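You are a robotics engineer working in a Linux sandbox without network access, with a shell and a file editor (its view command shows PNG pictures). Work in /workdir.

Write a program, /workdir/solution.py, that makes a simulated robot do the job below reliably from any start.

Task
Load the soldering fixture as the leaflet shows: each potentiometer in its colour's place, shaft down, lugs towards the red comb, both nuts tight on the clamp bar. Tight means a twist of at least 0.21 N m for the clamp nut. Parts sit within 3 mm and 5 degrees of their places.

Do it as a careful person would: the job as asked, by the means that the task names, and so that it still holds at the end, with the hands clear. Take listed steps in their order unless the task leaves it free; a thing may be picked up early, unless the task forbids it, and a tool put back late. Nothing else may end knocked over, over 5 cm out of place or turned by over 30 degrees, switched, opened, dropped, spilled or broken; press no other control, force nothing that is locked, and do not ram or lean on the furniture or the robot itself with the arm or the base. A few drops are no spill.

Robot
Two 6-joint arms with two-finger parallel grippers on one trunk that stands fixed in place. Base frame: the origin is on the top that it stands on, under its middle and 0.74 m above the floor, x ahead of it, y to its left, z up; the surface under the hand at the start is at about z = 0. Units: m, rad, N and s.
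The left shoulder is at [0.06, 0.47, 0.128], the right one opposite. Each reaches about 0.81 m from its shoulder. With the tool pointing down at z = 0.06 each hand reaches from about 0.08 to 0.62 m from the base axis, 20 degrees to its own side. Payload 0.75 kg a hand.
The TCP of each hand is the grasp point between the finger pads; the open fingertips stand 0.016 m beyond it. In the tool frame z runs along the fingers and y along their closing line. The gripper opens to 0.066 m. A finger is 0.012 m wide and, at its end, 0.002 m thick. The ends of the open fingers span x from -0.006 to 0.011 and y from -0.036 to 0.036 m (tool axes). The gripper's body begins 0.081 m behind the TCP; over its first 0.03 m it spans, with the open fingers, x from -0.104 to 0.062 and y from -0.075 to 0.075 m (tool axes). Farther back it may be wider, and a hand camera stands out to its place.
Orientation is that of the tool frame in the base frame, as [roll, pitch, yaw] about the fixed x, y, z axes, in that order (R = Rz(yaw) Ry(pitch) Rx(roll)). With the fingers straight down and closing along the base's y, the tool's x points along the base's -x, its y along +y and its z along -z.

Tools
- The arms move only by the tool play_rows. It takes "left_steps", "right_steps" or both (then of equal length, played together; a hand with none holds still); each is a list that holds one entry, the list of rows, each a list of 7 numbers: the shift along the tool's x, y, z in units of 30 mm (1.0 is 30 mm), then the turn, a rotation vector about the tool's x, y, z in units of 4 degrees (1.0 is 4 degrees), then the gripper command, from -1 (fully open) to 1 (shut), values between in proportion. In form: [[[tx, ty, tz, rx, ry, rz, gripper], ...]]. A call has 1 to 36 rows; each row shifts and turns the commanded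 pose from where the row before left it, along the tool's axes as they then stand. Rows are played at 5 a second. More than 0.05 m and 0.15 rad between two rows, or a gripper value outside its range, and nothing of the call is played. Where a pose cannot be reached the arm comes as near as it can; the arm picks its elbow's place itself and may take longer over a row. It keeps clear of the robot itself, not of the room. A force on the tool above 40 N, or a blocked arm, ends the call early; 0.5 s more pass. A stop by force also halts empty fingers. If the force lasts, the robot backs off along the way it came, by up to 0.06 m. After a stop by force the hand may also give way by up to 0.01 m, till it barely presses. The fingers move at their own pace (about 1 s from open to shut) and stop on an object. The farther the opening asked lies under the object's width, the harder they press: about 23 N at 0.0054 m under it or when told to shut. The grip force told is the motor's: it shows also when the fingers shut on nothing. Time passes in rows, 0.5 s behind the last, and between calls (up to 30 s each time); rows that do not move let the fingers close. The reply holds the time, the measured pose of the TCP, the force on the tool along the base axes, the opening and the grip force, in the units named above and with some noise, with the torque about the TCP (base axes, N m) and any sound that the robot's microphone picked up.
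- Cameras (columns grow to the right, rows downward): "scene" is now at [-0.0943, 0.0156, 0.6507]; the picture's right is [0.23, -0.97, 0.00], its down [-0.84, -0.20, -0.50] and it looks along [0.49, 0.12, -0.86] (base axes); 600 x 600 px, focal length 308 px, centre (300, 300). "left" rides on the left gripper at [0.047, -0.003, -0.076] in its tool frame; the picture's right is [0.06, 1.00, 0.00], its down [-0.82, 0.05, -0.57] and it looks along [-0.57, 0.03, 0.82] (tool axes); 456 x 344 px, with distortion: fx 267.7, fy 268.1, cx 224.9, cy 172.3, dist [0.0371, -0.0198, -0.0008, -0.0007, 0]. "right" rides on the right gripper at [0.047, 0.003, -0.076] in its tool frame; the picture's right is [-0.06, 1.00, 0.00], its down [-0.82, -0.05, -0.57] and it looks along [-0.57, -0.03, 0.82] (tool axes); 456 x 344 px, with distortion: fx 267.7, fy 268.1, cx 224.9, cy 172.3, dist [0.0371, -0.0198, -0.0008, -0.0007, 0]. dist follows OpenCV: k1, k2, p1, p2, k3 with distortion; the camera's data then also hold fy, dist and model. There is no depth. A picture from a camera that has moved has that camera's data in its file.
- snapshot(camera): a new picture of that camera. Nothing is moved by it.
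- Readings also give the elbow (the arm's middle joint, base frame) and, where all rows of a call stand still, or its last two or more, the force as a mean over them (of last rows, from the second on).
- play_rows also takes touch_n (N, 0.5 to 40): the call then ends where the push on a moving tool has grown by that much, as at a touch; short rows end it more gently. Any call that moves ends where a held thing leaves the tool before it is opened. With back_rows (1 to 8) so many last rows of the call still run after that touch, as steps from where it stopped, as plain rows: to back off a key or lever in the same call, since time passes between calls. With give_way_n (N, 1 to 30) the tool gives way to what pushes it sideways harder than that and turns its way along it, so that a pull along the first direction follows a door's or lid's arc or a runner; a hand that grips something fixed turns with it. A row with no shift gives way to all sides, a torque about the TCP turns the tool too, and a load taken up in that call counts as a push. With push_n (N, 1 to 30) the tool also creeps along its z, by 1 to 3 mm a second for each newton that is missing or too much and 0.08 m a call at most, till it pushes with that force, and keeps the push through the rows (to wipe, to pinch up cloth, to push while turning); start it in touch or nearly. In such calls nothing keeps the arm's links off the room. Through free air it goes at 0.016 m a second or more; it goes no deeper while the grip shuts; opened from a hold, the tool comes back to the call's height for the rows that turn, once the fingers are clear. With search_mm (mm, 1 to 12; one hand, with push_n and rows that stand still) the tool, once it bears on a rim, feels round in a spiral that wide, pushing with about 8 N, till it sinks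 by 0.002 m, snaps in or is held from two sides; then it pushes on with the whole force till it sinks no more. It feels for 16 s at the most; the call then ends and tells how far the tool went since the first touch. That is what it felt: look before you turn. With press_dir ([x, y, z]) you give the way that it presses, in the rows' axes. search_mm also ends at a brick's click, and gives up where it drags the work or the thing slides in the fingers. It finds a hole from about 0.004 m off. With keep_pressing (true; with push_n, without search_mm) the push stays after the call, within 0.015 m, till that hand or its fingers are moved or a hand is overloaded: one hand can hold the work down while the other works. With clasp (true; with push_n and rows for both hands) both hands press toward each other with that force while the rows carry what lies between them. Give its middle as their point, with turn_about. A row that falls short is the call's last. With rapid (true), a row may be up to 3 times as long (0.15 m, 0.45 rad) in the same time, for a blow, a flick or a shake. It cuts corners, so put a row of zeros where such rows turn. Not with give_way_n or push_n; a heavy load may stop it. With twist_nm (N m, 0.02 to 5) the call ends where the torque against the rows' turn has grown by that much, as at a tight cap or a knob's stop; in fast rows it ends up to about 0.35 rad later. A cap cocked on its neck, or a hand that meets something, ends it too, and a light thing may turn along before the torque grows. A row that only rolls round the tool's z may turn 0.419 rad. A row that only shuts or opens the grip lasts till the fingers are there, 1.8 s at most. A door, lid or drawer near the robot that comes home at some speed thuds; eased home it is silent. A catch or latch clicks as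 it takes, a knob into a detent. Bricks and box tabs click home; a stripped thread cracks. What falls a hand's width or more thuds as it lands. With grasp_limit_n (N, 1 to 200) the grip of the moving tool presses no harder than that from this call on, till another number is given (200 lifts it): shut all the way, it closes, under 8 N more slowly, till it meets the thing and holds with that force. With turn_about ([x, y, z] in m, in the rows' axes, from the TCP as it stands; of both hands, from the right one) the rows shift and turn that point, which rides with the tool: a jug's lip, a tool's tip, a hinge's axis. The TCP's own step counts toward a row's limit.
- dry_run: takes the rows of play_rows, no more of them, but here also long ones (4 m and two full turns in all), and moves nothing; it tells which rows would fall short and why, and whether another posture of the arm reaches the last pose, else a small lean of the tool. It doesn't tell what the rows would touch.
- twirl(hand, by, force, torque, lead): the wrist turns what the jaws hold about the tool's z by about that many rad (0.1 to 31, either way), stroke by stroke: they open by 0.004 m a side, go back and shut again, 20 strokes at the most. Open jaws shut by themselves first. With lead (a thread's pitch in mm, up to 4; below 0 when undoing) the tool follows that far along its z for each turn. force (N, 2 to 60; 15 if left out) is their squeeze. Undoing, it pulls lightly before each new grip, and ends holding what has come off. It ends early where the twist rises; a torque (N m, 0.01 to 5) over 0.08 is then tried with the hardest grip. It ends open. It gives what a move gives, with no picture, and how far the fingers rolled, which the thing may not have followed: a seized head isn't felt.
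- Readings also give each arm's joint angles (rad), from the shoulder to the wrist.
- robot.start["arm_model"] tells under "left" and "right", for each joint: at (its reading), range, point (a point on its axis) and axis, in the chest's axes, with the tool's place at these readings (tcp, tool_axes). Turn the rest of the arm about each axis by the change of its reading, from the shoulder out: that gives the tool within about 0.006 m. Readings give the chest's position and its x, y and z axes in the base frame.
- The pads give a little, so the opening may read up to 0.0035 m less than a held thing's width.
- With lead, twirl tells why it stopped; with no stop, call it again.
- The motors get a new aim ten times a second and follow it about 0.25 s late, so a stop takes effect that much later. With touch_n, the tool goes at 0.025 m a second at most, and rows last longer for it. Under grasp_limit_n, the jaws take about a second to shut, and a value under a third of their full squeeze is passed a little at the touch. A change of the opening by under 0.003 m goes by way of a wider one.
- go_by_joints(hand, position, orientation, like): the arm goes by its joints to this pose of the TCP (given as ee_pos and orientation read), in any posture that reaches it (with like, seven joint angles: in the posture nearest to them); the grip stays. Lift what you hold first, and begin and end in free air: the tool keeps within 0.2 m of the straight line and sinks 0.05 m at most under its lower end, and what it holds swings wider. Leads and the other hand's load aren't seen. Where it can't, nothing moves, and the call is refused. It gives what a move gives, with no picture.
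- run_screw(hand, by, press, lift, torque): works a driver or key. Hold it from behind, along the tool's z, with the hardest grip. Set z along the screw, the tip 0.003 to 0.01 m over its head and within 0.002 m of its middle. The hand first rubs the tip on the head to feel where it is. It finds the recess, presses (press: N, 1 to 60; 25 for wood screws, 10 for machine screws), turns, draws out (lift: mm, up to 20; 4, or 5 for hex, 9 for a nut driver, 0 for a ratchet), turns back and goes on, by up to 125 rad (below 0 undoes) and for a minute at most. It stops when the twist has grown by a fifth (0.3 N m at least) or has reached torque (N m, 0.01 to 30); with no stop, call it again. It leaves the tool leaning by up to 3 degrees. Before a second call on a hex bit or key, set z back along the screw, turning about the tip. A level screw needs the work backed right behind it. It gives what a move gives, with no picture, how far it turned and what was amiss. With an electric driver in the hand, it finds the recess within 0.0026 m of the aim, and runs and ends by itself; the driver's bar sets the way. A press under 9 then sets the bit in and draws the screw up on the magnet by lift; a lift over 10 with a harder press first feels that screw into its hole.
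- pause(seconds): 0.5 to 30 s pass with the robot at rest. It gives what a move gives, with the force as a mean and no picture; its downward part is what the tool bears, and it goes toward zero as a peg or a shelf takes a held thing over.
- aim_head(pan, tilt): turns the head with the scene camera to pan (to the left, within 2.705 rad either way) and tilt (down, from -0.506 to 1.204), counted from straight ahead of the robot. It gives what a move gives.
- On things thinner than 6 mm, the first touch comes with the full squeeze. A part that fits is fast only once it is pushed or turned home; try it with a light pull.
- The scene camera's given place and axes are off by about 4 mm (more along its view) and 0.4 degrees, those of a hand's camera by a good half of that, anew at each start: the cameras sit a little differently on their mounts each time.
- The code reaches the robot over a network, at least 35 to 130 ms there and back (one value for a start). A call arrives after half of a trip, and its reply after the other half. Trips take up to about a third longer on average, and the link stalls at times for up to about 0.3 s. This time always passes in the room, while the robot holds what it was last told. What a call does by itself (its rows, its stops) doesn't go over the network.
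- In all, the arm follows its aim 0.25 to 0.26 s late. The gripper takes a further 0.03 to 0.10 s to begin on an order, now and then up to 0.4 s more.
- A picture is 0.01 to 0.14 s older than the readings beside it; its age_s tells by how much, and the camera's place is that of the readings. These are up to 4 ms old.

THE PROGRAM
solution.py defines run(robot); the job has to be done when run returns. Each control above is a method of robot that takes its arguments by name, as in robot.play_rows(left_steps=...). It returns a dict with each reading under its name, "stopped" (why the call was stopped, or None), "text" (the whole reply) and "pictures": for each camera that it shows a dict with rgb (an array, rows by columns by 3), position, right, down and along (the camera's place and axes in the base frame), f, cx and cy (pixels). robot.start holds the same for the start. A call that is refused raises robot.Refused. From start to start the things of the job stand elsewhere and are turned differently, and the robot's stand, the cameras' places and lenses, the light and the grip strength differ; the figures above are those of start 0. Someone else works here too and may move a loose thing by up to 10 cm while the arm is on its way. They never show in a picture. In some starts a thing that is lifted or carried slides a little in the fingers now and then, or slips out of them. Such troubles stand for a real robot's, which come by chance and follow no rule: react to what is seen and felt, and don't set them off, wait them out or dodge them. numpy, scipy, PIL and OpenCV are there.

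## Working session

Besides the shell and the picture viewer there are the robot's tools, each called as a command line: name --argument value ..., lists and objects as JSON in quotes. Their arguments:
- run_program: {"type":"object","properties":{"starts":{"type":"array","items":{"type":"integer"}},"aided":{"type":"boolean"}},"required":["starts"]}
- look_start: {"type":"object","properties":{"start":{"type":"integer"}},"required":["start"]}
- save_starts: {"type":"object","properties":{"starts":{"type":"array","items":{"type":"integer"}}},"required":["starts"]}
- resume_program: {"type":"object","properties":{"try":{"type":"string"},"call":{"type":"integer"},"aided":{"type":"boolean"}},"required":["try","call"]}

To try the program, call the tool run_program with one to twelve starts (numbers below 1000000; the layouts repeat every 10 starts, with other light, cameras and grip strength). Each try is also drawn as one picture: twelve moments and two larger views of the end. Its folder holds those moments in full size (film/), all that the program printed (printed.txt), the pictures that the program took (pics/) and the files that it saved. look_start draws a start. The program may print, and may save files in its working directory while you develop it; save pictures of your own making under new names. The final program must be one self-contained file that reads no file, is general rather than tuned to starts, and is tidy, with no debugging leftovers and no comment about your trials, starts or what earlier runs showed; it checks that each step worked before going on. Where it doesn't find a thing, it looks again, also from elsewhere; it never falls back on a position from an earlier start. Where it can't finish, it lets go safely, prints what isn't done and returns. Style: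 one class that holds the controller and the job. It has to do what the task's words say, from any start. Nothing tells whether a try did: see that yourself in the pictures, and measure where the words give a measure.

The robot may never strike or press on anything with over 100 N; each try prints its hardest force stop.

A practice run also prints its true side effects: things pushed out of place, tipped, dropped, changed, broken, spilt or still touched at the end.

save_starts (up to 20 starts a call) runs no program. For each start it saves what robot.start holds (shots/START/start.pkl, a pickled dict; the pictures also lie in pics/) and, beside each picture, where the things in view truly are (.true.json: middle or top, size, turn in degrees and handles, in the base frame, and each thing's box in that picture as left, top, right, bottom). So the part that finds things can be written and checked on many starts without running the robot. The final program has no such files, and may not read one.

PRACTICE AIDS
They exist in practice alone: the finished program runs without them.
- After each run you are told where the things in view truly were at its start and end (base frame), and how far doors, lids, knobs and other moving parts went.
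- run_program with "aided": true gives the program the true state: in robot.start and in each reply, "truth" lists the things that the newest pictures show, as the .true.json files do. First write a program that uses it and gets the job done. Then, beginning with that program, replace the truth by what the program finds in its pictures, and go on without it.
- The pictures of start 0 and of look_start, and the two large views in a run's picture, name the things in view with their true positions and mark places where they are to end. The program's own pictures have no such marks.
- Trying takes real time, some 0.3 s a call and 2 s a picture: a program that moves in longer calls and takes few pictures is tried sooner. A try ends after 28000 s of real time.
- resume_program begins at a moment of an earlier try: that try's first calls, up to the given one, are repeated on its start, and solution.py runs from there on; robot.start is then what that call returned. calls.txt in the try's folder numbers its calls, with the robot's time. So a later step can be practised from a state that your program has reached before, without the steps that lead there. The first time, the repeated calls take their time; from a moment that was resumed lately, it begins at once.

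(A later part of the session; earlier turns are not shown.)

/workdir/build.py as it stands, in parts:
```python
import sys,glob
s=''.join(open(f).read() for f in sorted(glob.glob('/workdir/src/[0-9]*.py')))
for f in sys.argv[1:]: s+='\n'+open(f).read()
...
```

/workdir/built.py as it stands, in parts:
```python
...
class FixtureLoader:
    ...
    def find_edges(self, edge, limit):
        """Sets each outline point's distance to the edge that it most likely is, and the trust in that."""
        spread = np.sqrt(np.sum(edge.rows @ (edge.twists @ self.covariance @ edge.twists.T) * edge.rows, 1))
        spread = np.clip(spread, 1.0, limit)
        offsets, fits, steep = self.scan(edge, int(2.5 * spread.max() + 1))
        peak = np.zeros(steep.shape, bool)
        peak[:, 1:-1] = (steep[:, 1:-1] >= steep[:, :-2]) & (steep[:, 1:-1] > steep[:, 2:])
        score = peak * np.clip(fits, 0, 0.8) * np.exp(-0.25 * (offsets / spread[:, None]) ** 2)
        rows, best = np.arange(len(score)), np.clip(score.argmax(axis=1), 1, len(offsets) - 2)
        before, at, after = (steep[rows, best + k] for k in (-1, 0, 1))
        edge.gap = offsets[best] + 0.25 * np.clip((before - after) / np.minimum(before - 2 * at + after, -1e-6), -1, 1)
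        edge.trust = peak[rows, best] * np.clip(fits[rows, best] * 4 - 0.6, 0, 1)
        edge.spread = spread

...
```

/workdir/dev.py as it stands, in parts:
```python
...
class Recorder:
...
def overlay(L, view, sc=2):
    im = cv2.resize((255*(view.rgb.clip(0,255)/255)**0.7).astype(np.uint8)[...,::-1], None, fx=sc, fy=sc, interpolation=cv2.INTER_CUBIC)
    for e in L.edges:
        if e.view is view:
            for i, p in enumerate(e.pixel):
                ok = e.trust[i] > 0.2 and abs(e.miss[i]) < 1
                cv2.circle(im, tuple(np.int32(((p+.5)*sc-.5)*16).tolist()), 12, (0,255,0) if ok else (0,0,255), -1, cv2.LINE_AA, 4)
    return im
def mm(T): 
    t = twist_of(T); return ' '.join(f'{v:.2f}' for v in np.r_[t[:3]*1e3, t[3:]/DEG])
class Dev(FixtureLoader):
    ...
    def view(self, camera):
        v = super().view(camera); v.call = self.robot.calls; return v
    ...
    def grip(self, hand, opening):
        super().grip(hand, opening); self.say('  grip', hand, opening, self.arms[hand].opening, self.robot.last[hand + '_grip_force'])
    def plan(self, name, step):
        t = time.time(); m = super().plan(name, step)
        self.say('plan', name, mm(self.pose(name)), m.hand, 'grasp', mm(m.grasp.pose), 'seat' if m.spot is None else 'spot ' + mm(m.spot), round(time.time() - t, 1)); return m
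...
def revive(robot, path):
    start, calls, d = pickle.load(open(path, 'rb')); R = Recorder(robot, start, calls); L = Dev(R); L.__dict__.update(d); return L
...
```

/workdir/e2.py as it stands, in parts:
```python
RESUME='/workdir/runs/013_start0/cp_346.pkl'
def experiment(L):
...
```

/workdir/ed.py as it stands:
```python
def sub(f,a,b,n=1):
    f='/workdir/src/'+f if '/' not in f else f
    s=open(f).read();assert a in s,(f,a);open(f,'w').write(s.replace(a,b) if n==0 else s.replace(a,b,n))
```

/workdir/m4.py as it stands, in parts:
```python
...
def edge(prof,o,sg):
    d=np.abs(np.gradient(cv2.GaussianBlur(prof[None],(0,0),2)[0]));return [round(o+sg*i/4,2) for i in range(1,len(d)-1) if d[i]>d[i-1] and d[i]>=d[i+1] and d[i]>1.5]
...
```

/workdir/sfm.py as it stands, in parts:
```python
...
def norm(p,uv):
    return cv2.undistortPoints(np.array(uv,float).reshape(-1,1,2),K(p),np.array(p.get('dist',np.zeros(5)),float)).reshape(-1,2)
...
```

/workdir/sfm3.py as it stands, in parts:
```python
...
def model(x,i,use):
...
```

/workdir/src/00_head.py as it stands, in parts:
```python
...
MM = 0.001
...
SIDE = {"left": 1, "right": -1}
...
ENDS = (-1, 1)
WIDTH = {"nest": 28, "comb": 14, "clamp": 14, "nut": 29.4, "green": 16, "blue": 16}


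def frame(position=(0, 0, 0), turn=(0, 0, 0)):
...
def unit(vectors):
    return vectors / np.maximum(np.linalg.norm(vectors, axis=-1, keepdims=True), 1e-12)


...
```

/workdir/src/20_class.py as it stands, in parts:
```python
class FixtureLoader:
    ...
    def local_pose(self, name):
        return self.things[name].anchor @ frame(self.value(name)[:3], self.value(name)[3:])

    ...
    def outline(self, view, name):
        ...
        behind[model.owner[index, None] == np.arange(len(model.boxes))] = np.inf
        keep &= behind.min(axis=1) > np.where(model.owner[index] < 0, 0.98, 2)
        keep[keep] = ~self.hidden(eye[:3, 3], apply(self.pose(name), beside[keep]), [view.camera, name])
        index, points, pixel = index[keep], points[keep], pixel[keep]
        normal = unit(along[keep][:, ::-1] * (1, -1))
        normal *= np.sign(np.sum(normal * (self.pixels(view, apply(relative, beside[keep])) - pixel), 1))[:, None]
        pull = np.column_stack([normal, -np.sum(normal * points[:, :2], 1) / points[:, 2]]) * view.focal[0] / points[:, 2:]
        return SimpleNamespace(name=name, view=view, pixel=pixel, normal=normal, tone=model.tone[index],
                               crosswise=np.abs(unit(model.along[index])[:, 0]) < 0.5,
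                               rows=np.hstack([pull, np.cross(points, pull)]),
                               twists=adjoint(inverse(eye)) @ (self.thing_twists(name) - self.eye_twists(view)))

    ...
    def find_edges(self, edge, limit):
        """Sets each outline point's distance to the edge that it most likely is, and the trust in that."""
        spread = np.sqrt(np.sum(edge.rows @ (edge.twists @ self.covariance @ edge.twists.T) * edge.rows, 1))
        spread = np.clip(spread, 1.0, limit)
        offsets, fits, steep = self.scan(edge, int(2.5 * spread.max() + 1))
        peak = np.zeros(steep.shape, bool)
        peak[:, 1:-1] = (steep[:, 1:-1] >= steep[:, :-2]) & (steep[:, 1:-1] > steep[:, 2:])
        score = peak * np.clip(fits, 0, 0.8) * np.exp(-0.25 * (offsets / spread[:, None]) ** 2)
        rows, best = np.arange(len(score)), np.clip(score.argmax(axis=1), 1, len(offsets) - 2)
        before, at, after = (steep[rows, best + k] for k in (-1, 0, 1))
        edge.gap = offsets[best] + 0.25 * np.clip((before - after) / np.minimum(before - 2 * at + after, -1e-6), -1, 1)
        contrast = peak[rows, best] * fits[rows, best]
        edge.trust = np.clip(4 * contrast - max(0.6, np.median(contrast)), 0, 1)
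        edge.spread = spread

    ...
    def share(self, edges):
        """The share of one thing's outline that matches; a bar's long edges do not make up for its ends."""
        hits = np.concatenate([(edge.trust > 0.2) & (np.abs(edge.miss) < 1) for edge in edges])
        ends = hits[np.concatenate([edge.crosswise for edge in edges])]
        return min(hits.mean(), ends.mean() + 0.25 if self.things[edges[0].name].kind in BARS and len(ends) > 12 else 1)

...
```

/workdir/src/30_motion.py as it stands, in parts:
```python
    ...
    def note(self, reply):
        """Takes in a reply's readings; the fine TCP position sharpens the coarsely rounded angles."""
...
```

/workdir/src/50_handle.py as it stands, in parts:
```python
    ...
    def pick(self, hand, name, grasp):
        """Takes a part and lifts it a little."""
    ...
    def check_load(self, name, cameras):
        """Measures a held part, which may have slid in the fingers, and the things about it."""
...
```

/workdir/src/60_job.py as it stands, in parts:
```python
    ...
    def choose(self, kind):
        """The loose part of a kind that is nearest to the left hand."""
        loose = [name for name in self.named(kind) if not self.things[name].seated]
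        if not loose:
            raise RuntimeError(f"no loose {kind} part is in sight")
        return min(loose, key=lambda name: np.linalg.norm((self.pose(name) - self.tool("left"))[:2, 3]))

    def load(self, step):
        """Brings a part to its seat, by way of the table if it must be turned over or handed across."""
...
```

```bash
cd /workdir; grep -v "glide" runs/014_start0/printed.txt | cut -c1-330 | head -150
```

```text
[346 0s] plan nut 9 372.28 122.34 -0.00 0.01 0.04 -0.03 left grasp -0.00 0.00 21.00 46.59 173.87 -0.00 seat 1.0
[346 0s]   route right 0.018 2 [ 330. -420.  280.] [ 0.19 -0.25  1.67 -0.01  1.72  0.15] 0.0
[347 567s]   route left 0.018 3 [372.29 122.34  49.  ] [-0.83  0.52  1.43  0.03  1.24 -0.31] 0.5
[349 573s]   fit 97 ['left'] {'plate': 1.0, 'nut 9': 0.71} dl 0.09 -0.27 -0.54 -0.00 0.01 -0.02
[354 578s]  settled -0.16 -0.32 -0.03 -0.13 0.67 0.13
[355 579s]   grip left 0 0.0284 23.3
[356 581s]   route left 0.018 3 [293.92 270.79 104.29] [-0.69 -0.04  2.05  0.03  1.18 -0.17] 0.3
[358 584s]   fit 98 ['left'] {'plate': 0.15, 'rack': 1.0, 'nest': 0.77, 'comb': 0.68, 'clamp': 0.52, 'nut 9': 0.55} dl 0.26 -0.59 -0.33 0.01 0.20 -0.00 | in hand 0.84 -0.32 0.44 0.14 0.03 -0.14
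[358 584s]   fit 99 ['left'] {'nut 9': 0.55} dl 0.00 -0.00 -0.00 -0.00 -0.00 0.00 | in hand 0.70 -0.59 -0.39 -2.16 -3.90 -0.16
[360 586s]   fit 100 ['left'] {'plate': 0.36, 'rack': 1.0, 'nest': 0.82, 'comb': 0.94, 'nut 9': 0.6} dl -0.11 0.19 0.27 -0.07 0.02 0.06 | in hand -0.15 0.18 0.19 0.15 -0.14 -0.33
[360 586s]   fit 101 ['left'] {'nut 9': 0.49} dl 0.00 0.00 0.00 0.00 0.00 0.00 | in hand 0.00 0.00 0.00 0.00 0.00 0.00
Traceback (most recent call last):
  File "solution.py", line 1601, in run
    try: experiment(L)
         ~~~~~~~~~~^^^
  File "solution.py", line 1615, in experiment
    L.check_load(name,cams)
    ~~~~~~~~~~~~^^^^^^^^^^^
  File "solution.py", line 1402, in check_load
    raise RuntimeError(f"the {thing.kind} part has shifted in the fingers")
RuntimeError: the nut part has shifted in the fingers
```

```bash
cd /workdir; python - <<'E'
import cv2,numpy as np
ims=[cv2.imread(f'/workdir/runs/014_start0/f{n:03d}_left.jpg') for n in (97,98,100)]
import pickle
start,log=pickle.load(open('runs/014_start0/log.pkl','rb'))
P=[r['pictures']['left']['rgb'] for n,k,r in log if n=='snapshot']
g=lambda im:(255*(im/255.)**0.55).astype(np.uint8)[...,::-1]
ims.append(cv2.resize(g(P[-1][20:192,114:342]),None,fx=4,fy=4,interpolation=cv2.INTER_CUBIC))
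cv2.imwrite('/workdir/tmp/m.jpg',np.vstack([np.hstack(ims[:2]),np.hstack(ims[2:])]))
E
```

```text
(no output)
```

View /workdir/tmp/m.jpg

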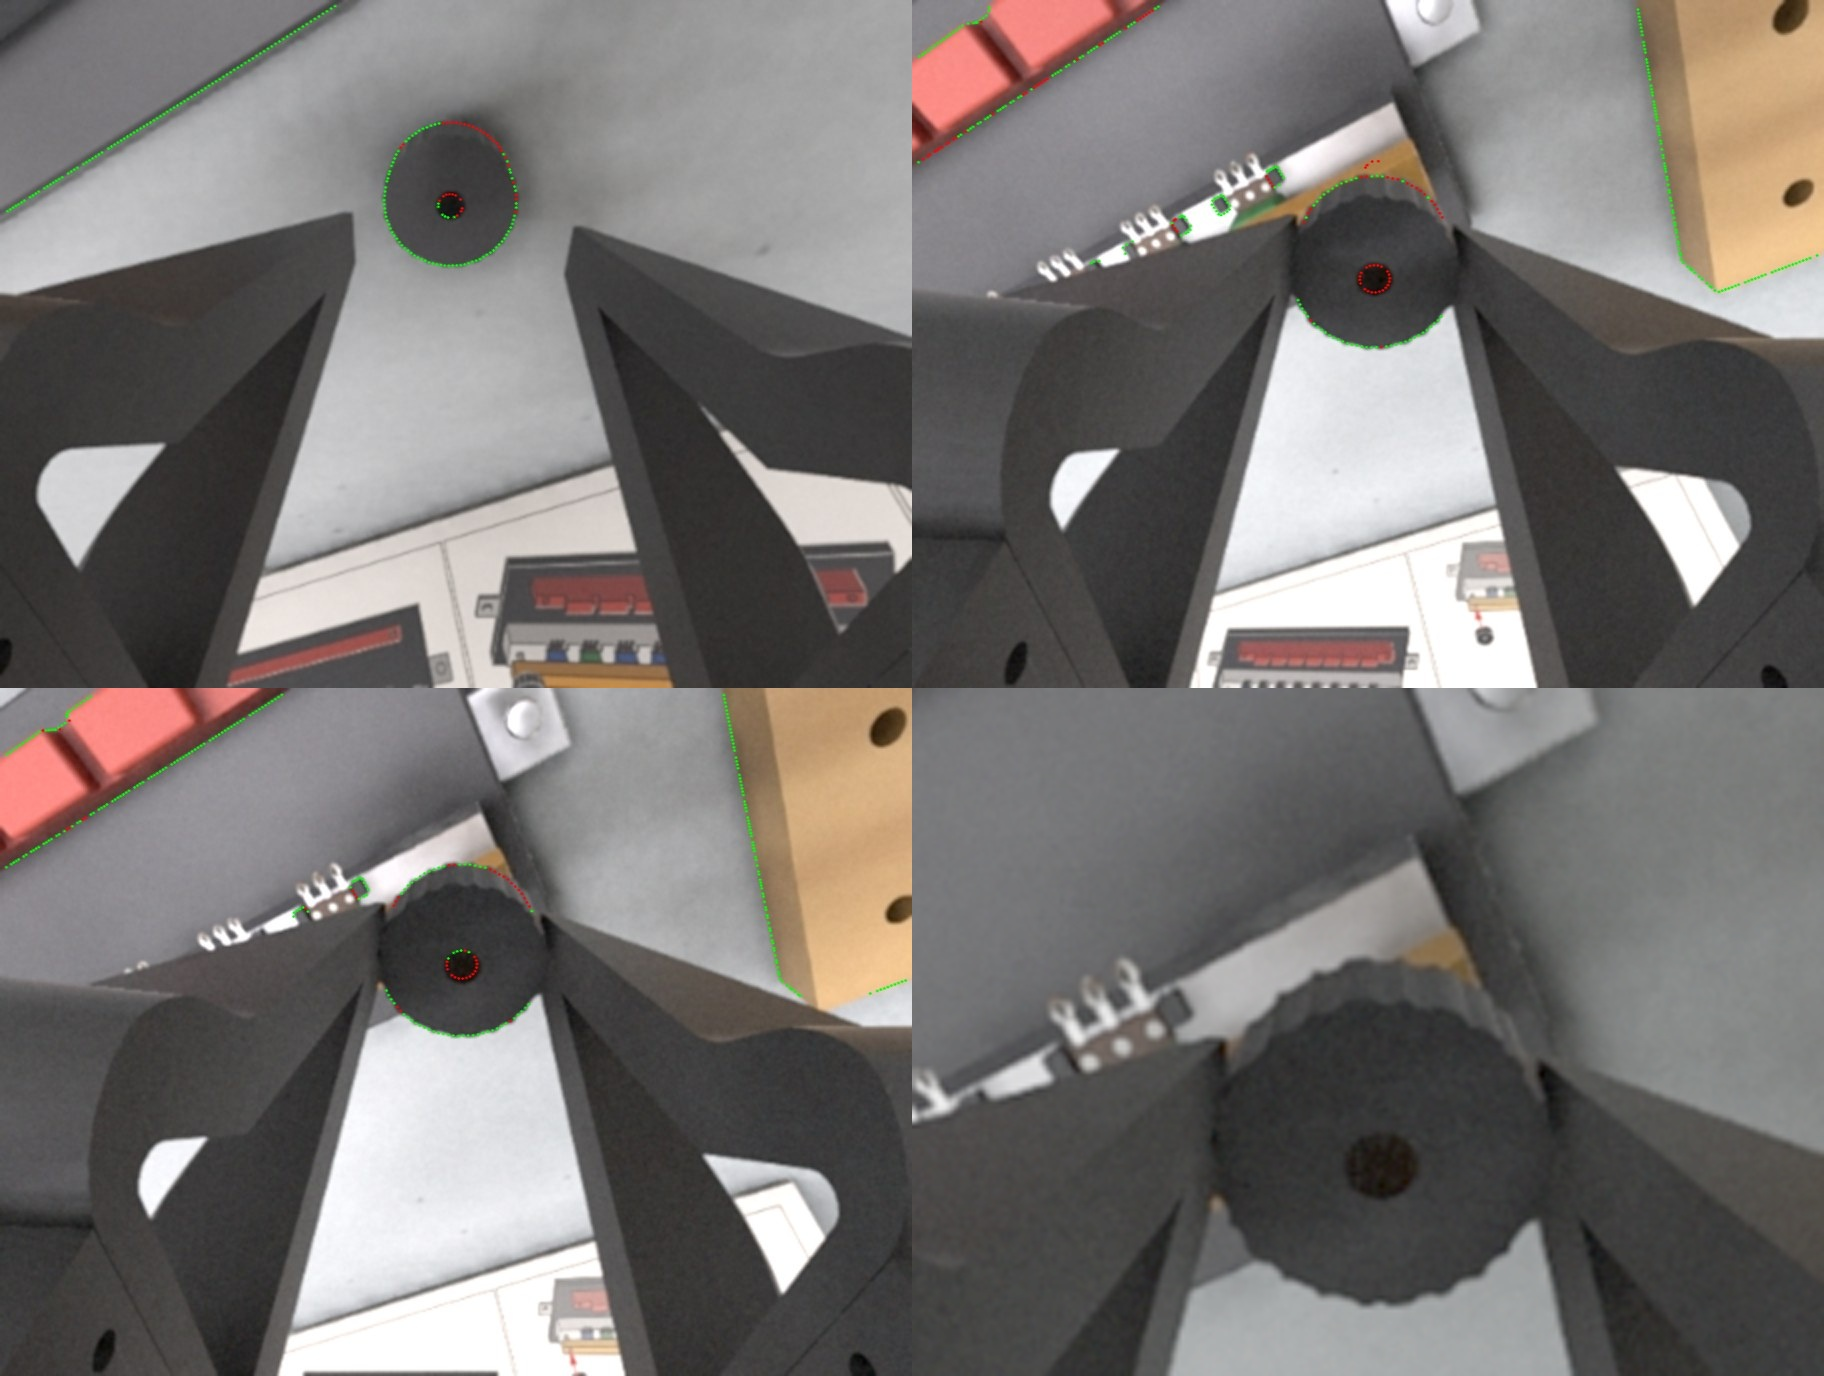

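```bash
cd /workdir; cat > replay.py <<'E'
"""replay(run, cp) -> Dev controller on a fake robot that hands out the logged replies."""
import pickle,sys,glob,os
import numpy as np
_src=''.join(open(f).read() for f in sorted(glob.glob('/workdir/src/[0-9]*.py')))+open('/workdir/dev.py').read()
for a,b in eval(os.environ.get('SUBS','[]')):
    assert a in _src,a
    _src=_src.replace(a,b)
exec(_src)
class Fake:
    class Refused(Exception): pass
    def __init__(s,start,log): s.start=start;s.log=log;s.i=0;s.L=None;s.lastmove=None;s.grip={}
    def move(s,**k):
        for h in SIDE:
            if h+'_steps' in k:
                g=k[h+'_steps'][0][-1][6]
                if (g>0.99)!=s.grip.get(h,False):
                    j=next((j for j in range(s.i,len(s.log)) if h+'_steps' in s.log[j][1] and (s.log[j][1][h+'_steps'][0][-1][6]>0.99)==(g>0.99)),None)
                    if j is not None: s.i=j;s.grip[h]=g>0.99;s.i+=1;s.lastmove=s.log[j][2];return s.lastmove
                if s.i<len(s.log) and h+'_steps' in s.log[s.i][1] and (s.log[s.i][1][h+'_steps'][0][-1][6]>0.99)!=(g>0.99): return s.lastmove
        if s.i<len(s.log) and s.log[s.i][0]!='snapshot': s.lastmove=s.log[s.i][2];s.i+=1
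        return s.lastmove
    play_rows=go_by_joints=twirl=pause=aim_head=move
    def snapshot(s,camera):
        while s.log[s.i][0]!='snapshot': s.lastmove=s.log[s.i][2];s.i+=1
        if s.lastmove: s.L.note(s.lastmove)
        r=s.log[s.i][2];s.i+=1;assert camera in r['pictures'],(camera,s.i);return r
def replay(run,cp=None,skip=0):
    start,log=pickle.load(open(f'/workdir/runs/{run}/log.pkl','rb'));F=Fake(start,log[skip:])
    if skip: F.lastmove=next(r for n,k,r in log[skip-1::-1] if n!='snapshot')
    L=revive(F,'/workdir/runs/'+cp) if cp else Dev(Recorder(F));F.L=L
    os.makedirs('/workdir/tmp/rp',exist_ok=True);os.chdir('/workdir/tmp/rp');return L
E
python - <<'E'
from ed import sub
sub('20_class.py',"""        contrast = peak[rows, best] * fits[rows, best]
        edge.trust = np.clip(4 * contrast - max(0.6, np.median(contrast)), 0, 1)
""","""        edge.trust = peak[rows, best] * np.clip(fits[rows, best] * 4 - 0.6, 0, 1)
""")
E
cat > rp6.py <<'E'
from replay import *
L=replay('014_start0','013_start0/cp_346.pkl')
step=L.todo[11];name=L.choose(step.kind)
move=L.plan(name,step);L.pick(move.hand,name,move.grasp)
for k in range(2):
    L.check_load(name,['left'])
    print(mm(L.local_pose(name)))
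    for e in L.edges:
        if e.name==name:
            h=np.linalg.norm(e.pixel-e.pixel.mean(0),axis=1)<22;print('hole',e.miss[h].mean(),e.miss[h].std(),e.trust[h].mean(),'rim',e.miss[~h].mean(),e.miss[~h].std(),e.trust[~h].mean())
E
for d in 5.4 6; do SUBS="[('15, 5.4','15, $d')]" python rp6.py | grep -v "glide\|route"; done;  python -c "
from rp1 import *
print(replay(12,0,160,-87.5,36.5,True))"
```

```text
[346 0s] plan nut 9 372.28 122.34 -0.00 0.01 0.04 -0.03 left grasp -0.00 0.00 21.00 46.59 173.87 -0.00 seat 0.9
[349 573s]   fit 97 ['left'] {'plate': 1.0, 'nut 9': 0.72} dl 0.10 -0.26 -0.56 -0.01 0.01 -0.02
[354 578s]  settled -0.15 -0.31 -0.06 -0.15 0.67 0.13
[355 579s]   grip left 0 0.0284 23.3
[357 581s]   fit 98 ['left'] {'plate': 0.15, 'rack': 1.0, 'nest': 0.79, 'comb': 0.68, 'clamp': 0.54, 'nut 9': 0.6} dl 0.20 -0.72 -0.30 -0.02 0.22 -0.01 | in hand 0.82 -0.30 0.47 0.14 0.01 -0.14
[357 581s]   fit 99 ['left'] {'nut 9': 0.58} dl 0.00 -0.00 -0.00 -0.00 -0.00 0.00 | in hand 0.76 -0.66 -0.60 -1.96 -3.70 -0.13
-0.94 -0.04 22.80 44.99 169.48 1.49
hole 0.810780287021983 1.524412088837949 0.9047619047619048 rim 0.009734610448480835 1.6371731202310822 0.8878747991153172
[358 581s]   fit 100 ['left'] {'plate': 0.3, 'rack': 0.99, 'nest': 0.82, 'comb': 0.92, 'clamp': 0.15, 'nut 9': 0.63} dl -0.09 0.25 0.25 -0.05 0.02 0.06 | in hand -0.11 0.08 0.15 -0.10 -0.34 -0.27
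[358 581s]   fit 101 ['left'] {'nut 9': 0.54} dl 0.00 0.00 0.00 0.00 0.00 0.00 | in hand 0.00 0.00 0.00 0.00 0.00 0.00
[346 0s] plan nut 9 372.28 122.34 -0.00 0.01 0.04 -0.03 left grasp -0.00 0.00 21.00 46.59 173.87 -0.00 seat 0.9
[349 573s]   fit 97 ['left'] {'plate': 1.0, 'nut 9': 0.81} dl 0.06 -0.25 -0.92 0.01 0.04 -0.02
[354 578s]  settled -0.10 -0.36 -0.46 -0.11 0.78 0.12
[355 579s]   grip left 0 0.0284 23.3
[357 581s]   fit 98 ['left'] {'plate': 0.15, 'rack': 1.0, 'nest': 0.79, 'comb': 0.66, 'clamp': 0.55, 'nut 9': 0.65} dl 0.19 -0.71 -0.22 -0.03 0.22 -0.01 | in hand 1.22 -0.47 -0.04 -0.17 -0.53 -0.08
[357 581s]   fit 99 ['left'] {'nut 9': 0.57} dl -0.00 -0.00 -0.00 0.00 0.00 0.00 | in hand 0.24 -0.31 -0.33 -0.64 -0.79 -0.10
-0.84 0.06 23.42 45.75 171.80 0.99
hole 0.8564331872073101 0.23939696562718446 1.0 rim 0.7180457515740837 0.9684453368742657 0.8940410178001614
[358 581s]   fit 100 ['left'] {'plate': 0.32, 'rack': 0.99, 'nest': 0.82, 'comb': 0.91, 'clamp': 0.19, 'nut 9': 0.56} dl -0.10 0.24 0.27 -0.05 0.02 0.06 | in hand 0.05 -0.10 -0.06 -0.19 -0.18 -0.13
[358 581s]   fit 101 ['left'] {'nut 9': 0.47} dl 0.00 0.00 0.00 0.00 0.00 0.00 | in hand 0.00 0.00 0.00 0.00 0.00 0.00
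right 4.4 112.0 {'plate': (131, 0.07), 'nest': (120, 0.35), 'comb': (144, 0.34), 'clamp': (160, 0.25), 'nut 9': (38, 0.27), 'nut 10': (62, 0.22)}
right 1.3 78.0 {'plate': (206, 0.1), 'nest': (104, 0.23), 'clamp': (133, 0.31), 'nut 9': (44, 0.37)}
right 2.0 115.8 {'plate': (73, 0.13), 'nest': (177, 0.22), 'comb': (120, 0.45), 'clamp': (228, 0.58), 'nut 9': (14, 0.33)}
right 5.0 53.9 {'plate': (172, 0.23), 'nest': (271, 0.19), 'nut 10': (49, 0.32)}
-274.76 -10.22 -0.00 -0.00 0.00 -0.12
left 2.5 31.7 {'plate': (184, 0.27), 'rack': (192, 0.28)}
-275.80 -10.44 -0.01 -0.01 -0.00 0.10
left 10.5 160.2 {'plate': (233, 0.22), 'rack': (17, 0.3), 'nest': (91, 0.43), 'comb': (140, 0.63), 'nut 9': (34, 0.42), 'nut 10': (15, 0.29)}
-275.64 -10.53 -0.01 -0.02 0.00 0.12
left 2.6 46.1 {'plate': (74, 0.62), 'rack': (162, 0.22)}
-275.56 -10.49 -0.01 -0.02 0.01 0.10
left 9.4 171.9 {'plate': (159, 0.09), 'nest': (123, 0.27), 'comb': (11, 0.59), 'clamp': (74, 0.37), 'nut 9': (71, 0.55)}
(np.float64(37.6), np.float64(769.6), np.float64(807.2), np.float64(-275.6), np.float64(-10.5))Traceback (most recent call last):
  File "/workdir/rp6.py", line 6, in <module>
    L.check_load(name,['left'])
    ~~~~~~~~~~~~^^^^^^^^^^^^^^^
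  File "<string>", line 1401, in check_load
RuntimeError: the nut part has shifted in the fingers
Traceback (most recent call last):
  File "/workdir/rp6.py", line 6, in <module>
    L.check_load(name,['left'])
    ~~~~~~~~~~~~^^^^^^^^^^^^^^^
  File "<string>", line 1401, in check_load
RuntimeError: the nut part has shifted in the fingers
```

```bash
cd /workdir; python - <<'E'
from ed import sub
sub('20_class.py',"""                               crosswise=np.abs(unit(model.along[index])[:, 0]) < 0.5,
""","""                               crosswise=np.abs(unit(model.along[index])[:, 0]) < 0.5,
                               rough=np.hypot(1, KNURL * (thing.kind == "nut") * view.focal[0] / points[:, 2]),
""")
sub('20_class.py',"spread = np.clip(spread, 1.0, limit)","spread = np.maximum(np.minimum(spread, limit), edge.rough)")
sub('20_class.py',"(np.abs(edge.miss) < 1) for edge","(np.abs(edge.miss) < edge.rough) for edge")
sub('00_head.py','"green": 16, "blue": 16}\n','"green": 16, "blue": 16}\nKNURL = 0.6 * MM\n')
sub('./dev.py',"abs(e.miss[i]) < 1","abs(e.miss[i]) < e.rough[i]")
E
for z in 3 5 6.5; do for d in 5.4 6.2; do echo == $z $d; SUBS="[('15, 5.4','15, $d'),('(3, 15), 29.4','($z, 15), 29.4')]" python rp6.py 2>&1| grep -v "glide\|route\|plan\|grip\|settled" | sed "s/'plate.*'nut/'nut/"; done; done
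```

```text
== 3 5.4
[349 573s]   fit 97 ['left'] {'nut 9': 0.87} dl 0.10 -0.19 -1.26 -0.03 0.05 -0.02
[354 581s]   fit 98 ['left'] {'nut 9': 0.82} dl 0.17 -0.72 -0.20 -0.02 0.22 -0.01 | in hand 1.30 -0.73 -0.07 -0.63 -1.40 -0.10
-0.82 0.02 23.49 45.85 171.72 0.69
hole 1.6572902746364728 0.5302869654910689 1.0 rim 0.7670105967758438 0.9830366601664526 0.931986892055458
[355 581s]   fit 99 ['left'] {'nut 9': 0.81} dl -0.10 0.24 0.27 -0.06 0.02 0.07 | in hand 0.21 -0.19 -0.10 -0.53 -0.96 -0.16
-1.10 -0.04 23.58 45.34 170.75 1.09
hole 1.6865270690944327 0.7161673586766503 0.9950095937365576 rim 0.6404333649114866 1.1561622421574431 0.944519889844607
== 3 6.2
[349 573s]   fit 97 ['left'] {'nut 9': 0.87} dl 0.03 -0.30 -0.59 -0.02 0.07 -0.02
[357 581s]   fit 98 ['left'] {'nut 9': 0.95} dl 0.19 -0.71 -0.27 -0.02 0.22 -0.00 | in hand 1.03 -0.40 0.15 0.05 -0.19 -0.23
-0.12 0.17 22.54 45.99 173.03 0.17
hole 0.5352744408396889 0.13234428965716385 1.0 rim 0.1869797231738057 1.2541341309607903 0.9315932235247653
[358 581s]   fit 99 ['left'] {'nut 9': 0.88} dl -0.10 0.25 0.28 -0.05 0.02 0.07 | in hand 0.16 -0.08 -0.18 -0.11 -0.31 -0.19
-0.31 0.19 22.72 45.61 172.79 0.20
hole 0.602519918444145 0.1637609828726968 1.0 rim 0.2515657533241368 1.3364053531667521 0.9315406260356102
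== 5 5.4
[349 573s]   fit 97 ['left'] {'nut 9': 0.86} dl 0.08 -0.23 -1.13 -0.04 0.05 -0.02
[358 581s]   fit 98 ['left'] {'nut 9': 0.83} dl 0.26 -0.59 -0.33 0.02 0.20 -0.00 | in hand 0.64 -0.27 0.85 -0.25 -0.58 -0.15
0.18 0.09 22.44 46.01 172.60 0.44
hole 1.5105239260150303 0.5931599823117316 1.0 rim 0.7473189346666961 1.2159392431693454 0.9391558313715285
[359 581s]   fit 99 ['left'] {'nut 9': 0.78} dl -0.11 0.19 0.27 -0.07 0.02 0.06 | in hand 0.09 -0.08 0.11 -0.31 -0.70 -0.15
0.07 0.07 22.33 45.60 171.93 0.62
hole 1.5444877393671144 0.6260289007586765 1.0 rim 0.5676331700081094 1.323870196765469 0.9525630954383077
== 5 6.2
[349 573s]   fit 97 ['left'] {'nut 9': 0.87} dl 0.05 -0.39 -0.19 -0.03 -0.00 -0.02
[358 581s]   fit 98 ['left'] {'nut 9': 0.95} dl 0.23 -0.71 -0.39 -0.02 0.22 0.00 | in hand 0.22 -0.02 1.01 0.65 0.89 -0.24
1.03 0.10 21.25 -46.12 -173.54 0.37
hole 0.4460897175868561 0.20141581503401385 1.0 rim 0.18474186692217098 1.286595420302673 0.916777469305431
[359 581s]   fit 99 ['left'] {'nut 9': 0.9} dl -0.10 0.24 0.26 -0.05 0.02 0.07 | in hand 0.04 -0.01 -0.02 0.01 -0.03 -0.21
0.99 0.10 21.27 -45.81 -173.64 0.39
hole 0.514709939776573 0.17670495575970924 1.0 rim 0.02536980068800464 1.669858616815311 0.9544014806332797
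== 6.5 5.4
[349 573s]   fit 97 ['left'] {'nut 9': 0.84} dl 0.09 -0.23 -1.12 -0.03 0.03 -0.02
[358 581s]   fit 98 ['left'] {'nut 9': 0.79} dl 0.29 -0.59 -0.41 0.02 0.20 -0.00 | in hand 0.12 -0.02 1.59 -0.12 -0.20 -0.10
0.79 0.05 21.70 46.19 173.02 0.39
hole 1.4258959299754925 0.7475204865258733 1.0 rim 0.8973382149879517 1.2403748201545883 0.9285661208095835
[359 581s]   fit 99 ['left'] {'nut 9': 0.78} dl -0.11 0.20 0.25 -0.06 0.03 0.06 | in hand -0.10 0.05 0.37 -0.19 -0.39 -0.12
0.90 0.04 21.34 45.91 172.65 0.52
hole 1.453715507476208 0.7696835596602415 1.0 rim 0.5571374390173637 1.7887845898912367 0.9565305176065929
== 6.5 6.2
[349 573s]   fit 97 ['left'] {'nut 9': 0.87} dl 0.04 -0.42 -0.04 -0.03 -0.02 -0.02
[358 581s]   fit 98 ['left'] {'nut 9': 0.93} dl 0.23 -0.71 -0.49 -0.02 0.23 -0.01 | in hand -0.45 0.32 1.89 1.06 1.58 -0.16
1.90 0.06 20.21 -46.03 -172.72 0.72
hole 0.3554379534161647 0.3345398950139432 1.0 rim 0.20084744736780125 1.3909107116405028 0.9359465497912782
[359 581s]   fit 99 ['left'] {'nut 9': 0.9} dl -0.09 0.23 0.24 -0.05 0.02 0.07 | in hand -0.11 0.07 0.19 0.16 0.15 -0.17
2.03 0.06 20.02 -45.72 -172.61 0.89
hole 0.4161299026744986 0.2469041479571333 1.0 rim 0.06986321312619054 1.6392801458234891 0.9413002138871414
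```

```bash
cd /workdir && wc -l src/*.py && cat src/00_head.py src/10_shapes.py
```

```text
  113 src/00_head.py
  191 src/10_shapes.py
  430 src/20_class.py
  225 src/25_find.py
  121 src/30_motion.py
  103 src/35_plan.py
   76 src/40_look.py
  200 src/50_handle.py
   67 src/60_job.py
 1526 total
"""Load the soldering fixture: nest bar, comb, eight potentiometers, clamp bar and two nuts.

The arms' readings are too coarse for these fits, so one Kalman state holds the arms' calibration,
the cameras' mounts and the pose of every part, and each picture refines it by matching the parts'
outlines. The joints are driven against their friction to the angles that this state asks for.
"""
from functools import lru_cache
from itertools import islice, product
from types import SimpleNamespace

import cv2
import numpy as np
from scipy.sparse.csgraph import dijkstra
from scipy.spatial import ConvexHull
from scipy.spatial.transform import Rotation

MM = 0.001
DEG = np.pi / 180
SIDE = {"left": 1, "right": -1}
UPPER_ARM, ELBOW_OFFSET, FOREARM, WRIST_TO_TCP = 0.3, 0.05955, 0.3, 0.1997
FULL_OPENING = 0.066
LIFTING_REACH, LOWERING_REACH = 0.51, 0.56  # from the shoulder, with the heavy nest bar

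# Fixture frame, in mm: origin on the table midway between the studs, x along the bars, -y to the comb.
PLATE_TOP, STUD_X, STUD_TOP = 12, 142, 67
PIN_X, PIN_Y, PIN_TOP = 124, -65.4, 24
NEST_TOP, SHAFT, POT_TOP, CLAMP_TOP = 22, 20, 32, 14
PLACES_X = (np.arange(8) - 3.5) * 31
PLACE_COLOURS = ("green", "green", "blue", "green", "blue", "blue", "green", "blue")
BENCH_X, BENCH_Y = (-460, 450), (-400, 290)
COLOURS = ("green", "blue")
BARS = ("nest", "comb", "clamp")
ENDS = (-1, 1)
WIDTH = {"nest": 28, "comb": 14, "clamp": 14, "nut": 29.4, "green": 16, "blue": 16}
KNURL = 0.6 * MM


def frame(position=(0, 0, 0), turn=(0, 0, 0)):
    pose = np.eye(4)
    pose[:3, :3] = cv2.Rodrigues(np.asarray(turn, float))[0]
    pose[:3, 3] = position
    return pose


def shift(x=0.0, y=0.0, z=0.0):
    return frame((x, y, z))


def spin(x=0.0, y=0.0, z=0.0):
    return frame(turn=(x, y, z))


def inverse(pose):
    back = np.eye(4)
    back[:3, :3] = pose[:3, :3].T
    back[:3, 3] = -pose[:3, 3] @ pose[:3, :3]
    return back


def apply(pose, points):
    return np.asarray(points) @ pose[:3, :3].T + pose[:3, 3]


def turn_of(pose):
    return Rotation.from_matrix(pose[:3, :3]).as_rotvec()


def yaw_of(pose):
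    return np.arctan2(pose[1, 0] - pose[0, 1], pose[0, 0] + pose[1, 1])


def lean_of(pose):
    """How far a tool pose is from pointing straight down."""
    return np.arccos(np.clip(-pose[2, 2], -1, 1))


def twist_of(pose):
    return np.r_[pose[:3, 3], turn_of(pose)]


def in_units(spread):
    """Three lengths in mm and three angles in degrees, in m and rad."""
    return np.multiply(spread, [MM] * 3 + [DEG] * 3)


def ramp(rows):
    """Shares of a move, row by row, with a gentle start and end."""
    count = np.arange(int(np.ceil(rows)) + (2 if rows > 1 else 0) or 1)
    steps = np.minimum(np.minimum(count, count[::-1]) + 1, 3)
    return np.cumsum(steps) / steps.sum()


def wrap(angle):
    return (angle + np.pi) % (2 * np.pi) - np.pi


def unit(vectors):
    return vectors / np.maximum(np.linalg.norm(vectors, axis=-1, keepdims=True), 1e-12)


def adjoint(pose):
    """Maps a small shift and turn in the pose's own axes to a twist about the outer origin."""
    matrix = np.zeros((6, 6))
    matrix[:3, :3] = matrix[3:, 3:] = pose[:3, :3]
    matrix[:3, 3:] = np.cross(pose[:3, 3], pose[:3, :3].T).T
    return matrix


def tool_down(position, heading, lean=0.0):
    """Tool pose with the camera looking towards `heading` and the fingers leaning that way."""
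    return frame(position, (0, 0, heading)) @ spin(y=np.pi - lean)


def box(x, y, z, bevel=0.0):
    """Corner points of a box given by its three spans, its edges rounded by `bevel`."""
    corners = np.array([(a, b, c) for a in x for b in y for c in z], float)
    if not bevel:
        return corners
    outward = np.sign(corners - corners.mean(axis=0))
    arcs = unit(np.array([(a, b, c) for a in (0, 1) for b in (0, 1) for c in (0, 1)][1:], float))
    return (corners[:, None] + bevel * outward[:, None] * (arcs - 1)).reshape(-1, 3)


def cylinder(x, y, z, diameter):
    angles = np.arange(24) * np.pi / 12
    return np.array([(x + diameter / 2 * np.cos(a), y + diameter / 2 * np.sin(a), h) for a in angles for h in z])


def disc(x, y, z, diameter):
    return cylinder(x, y, (z - 0.01, z + 0.01), diameter)


def bulk(boxes, spacing=4):
    """A body for clearance checks: its boxes (given as low and high corner in mm) and points along their edges."""
    boxes = np.array(boxes, float)
    cloud = [np.roll((value, a, b), axis) for low, high in boxes for axis in range(3)
             for value in np.linspace(low[axis], high[axis], int((high - low)[axis] / spacing) + 2)
             for a in (low[axis - 2], high[axis - 2]) for b in (low[axis - 1], high[axis - 1])]
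    return SimpleNamespace(boxes=boxes * MM, cloud=np.unique(cloud, axis=0) * MM)


def shape(solids, marks=(), unseen=(), above=-np.inf, spacing=4):
    """A part's bulk with samples of its edges. Solids and marks are (points in mm, tone) and convex."""
    samples, tones, owners = [], [], []
    for index, (points, tone) in enumerate([*solids, *marks]):
        hull = ConvexHull(points)
        normals = hull.equations[:, :3]
        for face, (corners, neighbours) in enumerate(zip(hull.simplices, hull.neighbors)):
            for opposite, other in enumerate(neighbours):
                a, b = points[np.delete(corners, opposite)] * MM
                if other > face and normals[face] @ normals[other] < 0.9999 and max(a[2], b[2]) > above:
                    count = int(np.ceil(np.linalg.norm(b - a) / MM))
                    samples += [(a + (b - a) * (k + 0.5) / count, (b - a) / count, normals[face], normals[other])
                                for k in range(count)]
                    tones += [tone] * count
                    owners += [index if index < len(solids) else -1] * count
    model = bulk([(p.min(axis=0), p.max(axis=0)) for p in [points for points, _ in solids] + list(unseen)], spacing)
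    model.at, model.along, model.face_a, model.face_b = np.array(samples).transpose(1, 0, 2)
    model.tone, model.owner, model.rank = np.array(tones), np.array(owners), np.arange(len(tones)) * 0.618034 % 1
    return model


def part_shapes():
    posts = [x + s * 8.8 for x in PLACES_X for s in ENDS]
    shapes = {
        "plate": shape([(box((-160, 160), (-87.5, 36.5), (0, PLATE_TOP)), "dark")],
                       unseen=[cylinder(s * STUD_X, 0, (PLATE_TOP, STUD_TOP), 6) for s in ENDS]
                       + [cylinder(s * PIN_X, PIN_Y, (PLATE_TOP, PIN_TOP), 6) for s in ENDS]
                       + [box((-182, 182), (-37.5, -13.5), (0, 6))]),
        "nest": shape([], [(disc(x, 0, NEST_TOP, 7.2), "dark") for x in PLACES_X[:-1]]
                      + [(disc(s * STUD_X, 0, NEST_TOP, 6.4), "dark") for s in ENDS]
                      + [(box((x - 1.5, x + 1.5), (-13.5, -9.5), (NEST_TOP, 25)), "dark") for x in posts],
                      unseen=[box((-153, 153), (-14, 14), (0, NEST_TOP))]),
        "comb": shape([(box((-133, 133), (-7, 7), (0, 22)), "red")]
                      + [(box((x - 12.5, x + 12.5), (-7, 7), (20, 28), 1), "red") for x in PLACES_X[1:] - 15.5],
                      [(disc(s * PIN_X, 0, 22, 6.6), "dark") for s in ENDS], spacing=6),
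        "clamp": shape([(box((-153, 153), (-7, 7), (0, CLAMP_TOP)), "orange")],
                       [(disc(s * STUD_X, 0, CLAMP_TOP, 6.7), "dark") for s in ENDS]),
        "nut": shape([(cylinder(0, 0, (3, 15), 29.4), "dark")], [(disc(0, 0, 15, 5.4), "dark")],
                     unseen=[cylinder(0, 0, (0, 3), 16)]),
        "rack": shape([(box((-52, 52), (-100, 100), (0, 24)), "wood")]),
        "leaflet": shape([(box((-213, 213), (0, 3), (0, 302)), "pale")], spacing=12),
    }
    for colour in COLOURS:
        shapes[colour] = shape([(box((-8, 8), (-8, 8), (SHAFT, POT_TOP), 1.5), colour)],
                               [(disc(0, 0, POT_TOP, 9.7), "pale")],
                               unseen=[cylinder(0, 0, (0, SHAFT), 6), box((-6.5, 6.5), (-20, -8), (20, 21.5))])
    for s in ENDS:
        corners = [(2.6 + x * (5.2 + 0.2 * up), s * y, 16 - up)
                   for x in ENDS for up in (0, 36) for y in (0.04 * up, 0.5 + 0.44 * up)]
        shapes[f"finger{s}"] = shape([(np.array(corners), "dark")], above=0)
    return shapes


@lru_cache
def gripper_bulk(opening):
    """The fingers, rails, camera, bracket and wrist in the tool frame, for an opening in mm."""
    steps = (0, 4, 9, 14, 21, 30, 41, 54, 70, 97)
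    fingers = [np.sort([(-2.8 - 0.2 * up, s * opening / 2, 16 - up),
                        (8 + 0.2 * up, s * (opening / 2 + min(1.5 + 0.43 * up, 34)), 16 - start)], axis=0)
               for s in ENDS for start, up in zip(steps, steps[1:])]
    return bulk(fingers + [((-32, -75, -130), (32, 75, -78)), ((25, -28, -115), (65, 28, -62)),
                           ((-106, -32, -170), (0, 32, -79)), ((-45, -45, -240), (45, 45, -110))], 400)


@lru_cache
def grasps(kind):
    """Ways to hold a part: the tool's pose in the part's frame, the point pinched, and a cost."""
    leans, headings, holds = (0, 10, -10, 20, -20, 30, -30, 42, -42), (0, 180), [(11 if kind == "clamp" else 13, 9, 0)]
    if kind == "nut":
        headings, holds = range(0, 360, 30), [(12, 9, 0)]
    if kind in COLOURS:
        leans = [quarter + lean for quarter in range(-90, 270, 90) for lean in (0, 10, -10, 20, -20, 30, -30, 40, -40)]
        headings, holds = range(0, 360, 90), [(27.5, 11.5, 0), (28, 14, 1), (24, 14, 1.2)]
    found = []
    for heading, lean, (height, depth, cost) in product(headings, leans, holds):
        pinch = tool_down((0, 0, height * MM), heading * DEG, lean * DEG)
        pose = pinch @ shift(0 if kind == "nut" else -2.6 * MM, 0, -depth * MM)
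        if kind in COLOURS and heading % 180 == 0:
            if apply(pose, box((-2.8, 8), (0, 0), (-20, 16)) * MM)[:, 2].min() < 22.5 * MM:
                continue
            cost += 0.7
        found.append(SimpleNamespace(pose=pose, pinch=pinch, cost=cost))
    return found


def rests(kind):
    """The poses in which a part stays on a level surface at the origin."""
    if kind not in COLOURS:
        return [np.eye(4)]
    lying = [(spin(x=-np.pi / 2), 8), (spin(y=np.pi / 2), 8), (spin(y=-np.pi / 2), 8), (spin(x=np.pi), 6)]
    return [np.eye(4)] + [shift(z=height * MM) @ turn @ shift(z=-0.026) for turn, height in lying]


def pot_surface():
    """Points on a potentiometer with their normals, areas and looks: body, disc, lug board or bare metal."""
    grid = np.arange(-7, 8, 2)
    patches = []
    for s, a, b in product(ENDS, grid, grid):
        looks = 0 if np.hypot(a, b) > 4 + s else 2 - s
        patches.append(((a, b, 26 + 6 * s), (0, 0, s), 4, looks))
        if abs(b) < 6:
            patches += [((8 * s, a, 26 + b), (s, 0, 0), 4, 0), ((a, 8 * s, 26 + b), (0, s, 0), 4, 0)]
            if a < 4:
                patches.append(((b * 1.08, a - 12, 20.7 + 0.7 * s), (0, 0, s), 4.3, 2 if a > -2 else 3))
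    for angle, z in product(np.arange(8) * np.pi / 4, range(1, SHAFT, 2)):
        patches.append(((3 * np.cos(angle), 3 * np.sin(angle), z), (np.cos(angle), np.sin(angle), 0), 4.7, 3))
    points, normals, areas, looks = map(np.array, zip(*patches))
    return SimpleNamespace(points=(points - (0, 0, 26)) * MM, normals=normals, areas=areas * MM ** 2, looks=looks)


def tone_of(rgb, tone):
    """A value that is about one higher on a surface of this tone than beside it."""
    red, green, blue = rgb[..., 0], rgb[..., 1], rgb[..., 2]
    if tone == "blue":
        return 2 * (blue - red) / (blue + red + 20)
    if tone == "green":
        return 3.5 * (2 * green - red - blue) / (2 * green + red + blue + 40)
    if tone == "red":
        return 2 * (red - green) / (red + green + 20)
    if tone == "orange":
        return 1.8 * (red - blue) / (red + blue + 20)
    if tone == "wood":
        return 3 * (red - blue) / (red + blue + 20)
    if tone == "pale":
        return np.log(red + 8)
    return -1.6 * np.log((red + green + blue) / 3 + 8)


def crossings(starts, ends, boxes):
    """Where each line, counted from 0 at its start to 1 at its end, enters each box."""
    step = (ends - starts)[:, None]
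    step = np.where(np.abs(step) < 1e-9, 1e-9, step)
    low, high = (boxes[:, 0] - starts) / step, (boxes[:, 1] - starts) / step
    enter, leave = np.minimum(low, high).max(axis=2), np.maximum(low, high).min(axis=2)
    return np.where((enter < leave) & (leave > 0), enter, np.inf)


def least_distance(points, boxes):
    """Between points and boxes that are given along matching axes; below zero inside."""
    outside = np.maximum(boxes[..., 0, :] - points, points - boxes[..., 1, :])
    deepest = outside.max(axis=-1)
    return np.where(deepest > 0, np.linalg.norm(np.maximum(outside, 0), axis=-1), deepest)


def merged(bodies):
    """Many (pose, bulk) as one cloud and one list of boxes, for `distance`."""
    return SimpleNamespace(cloud=np.vstack([apply(pose, body.cloud) for pose, body in bodies]),
                           to_local=np.array([inverse(pose)[:3] for pose, body in bodies for _ in body.boxes]),
                           boxes=np.vstack([body.boxes for _, body in bodies]))


def distance(pose, body, others, limit=0.03):
    """The gap between a bulk at a pose and merged bodies, up to a limit."""
    low, high = body.boxes[:, 0].min(axis=0), body.boxes[:, 1].max(axis=0)
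    points = apply(inverse(pose), others.cloud)
    points = points[np.all((points > low - limit) & (points < high + limit), axis=1)]
    centre = others.to_local @ pose @ np.r_[(low + high) / 2, 1]
    near = least_distance(centre, others.boxes) < np.linalg.norm(high - low) / 2 + limit
    relative = others.to_local[near] @ pose
    own = body.cloud @ relative[:, :, :3].transpose(0, 2, 1) + relative[:, None, :, 3]
    return min(least_distance(points[:, None], body.boxes).min(initial=limit),
               least_distance(own, others.boxes[near, None]).min(initial=limit))
```

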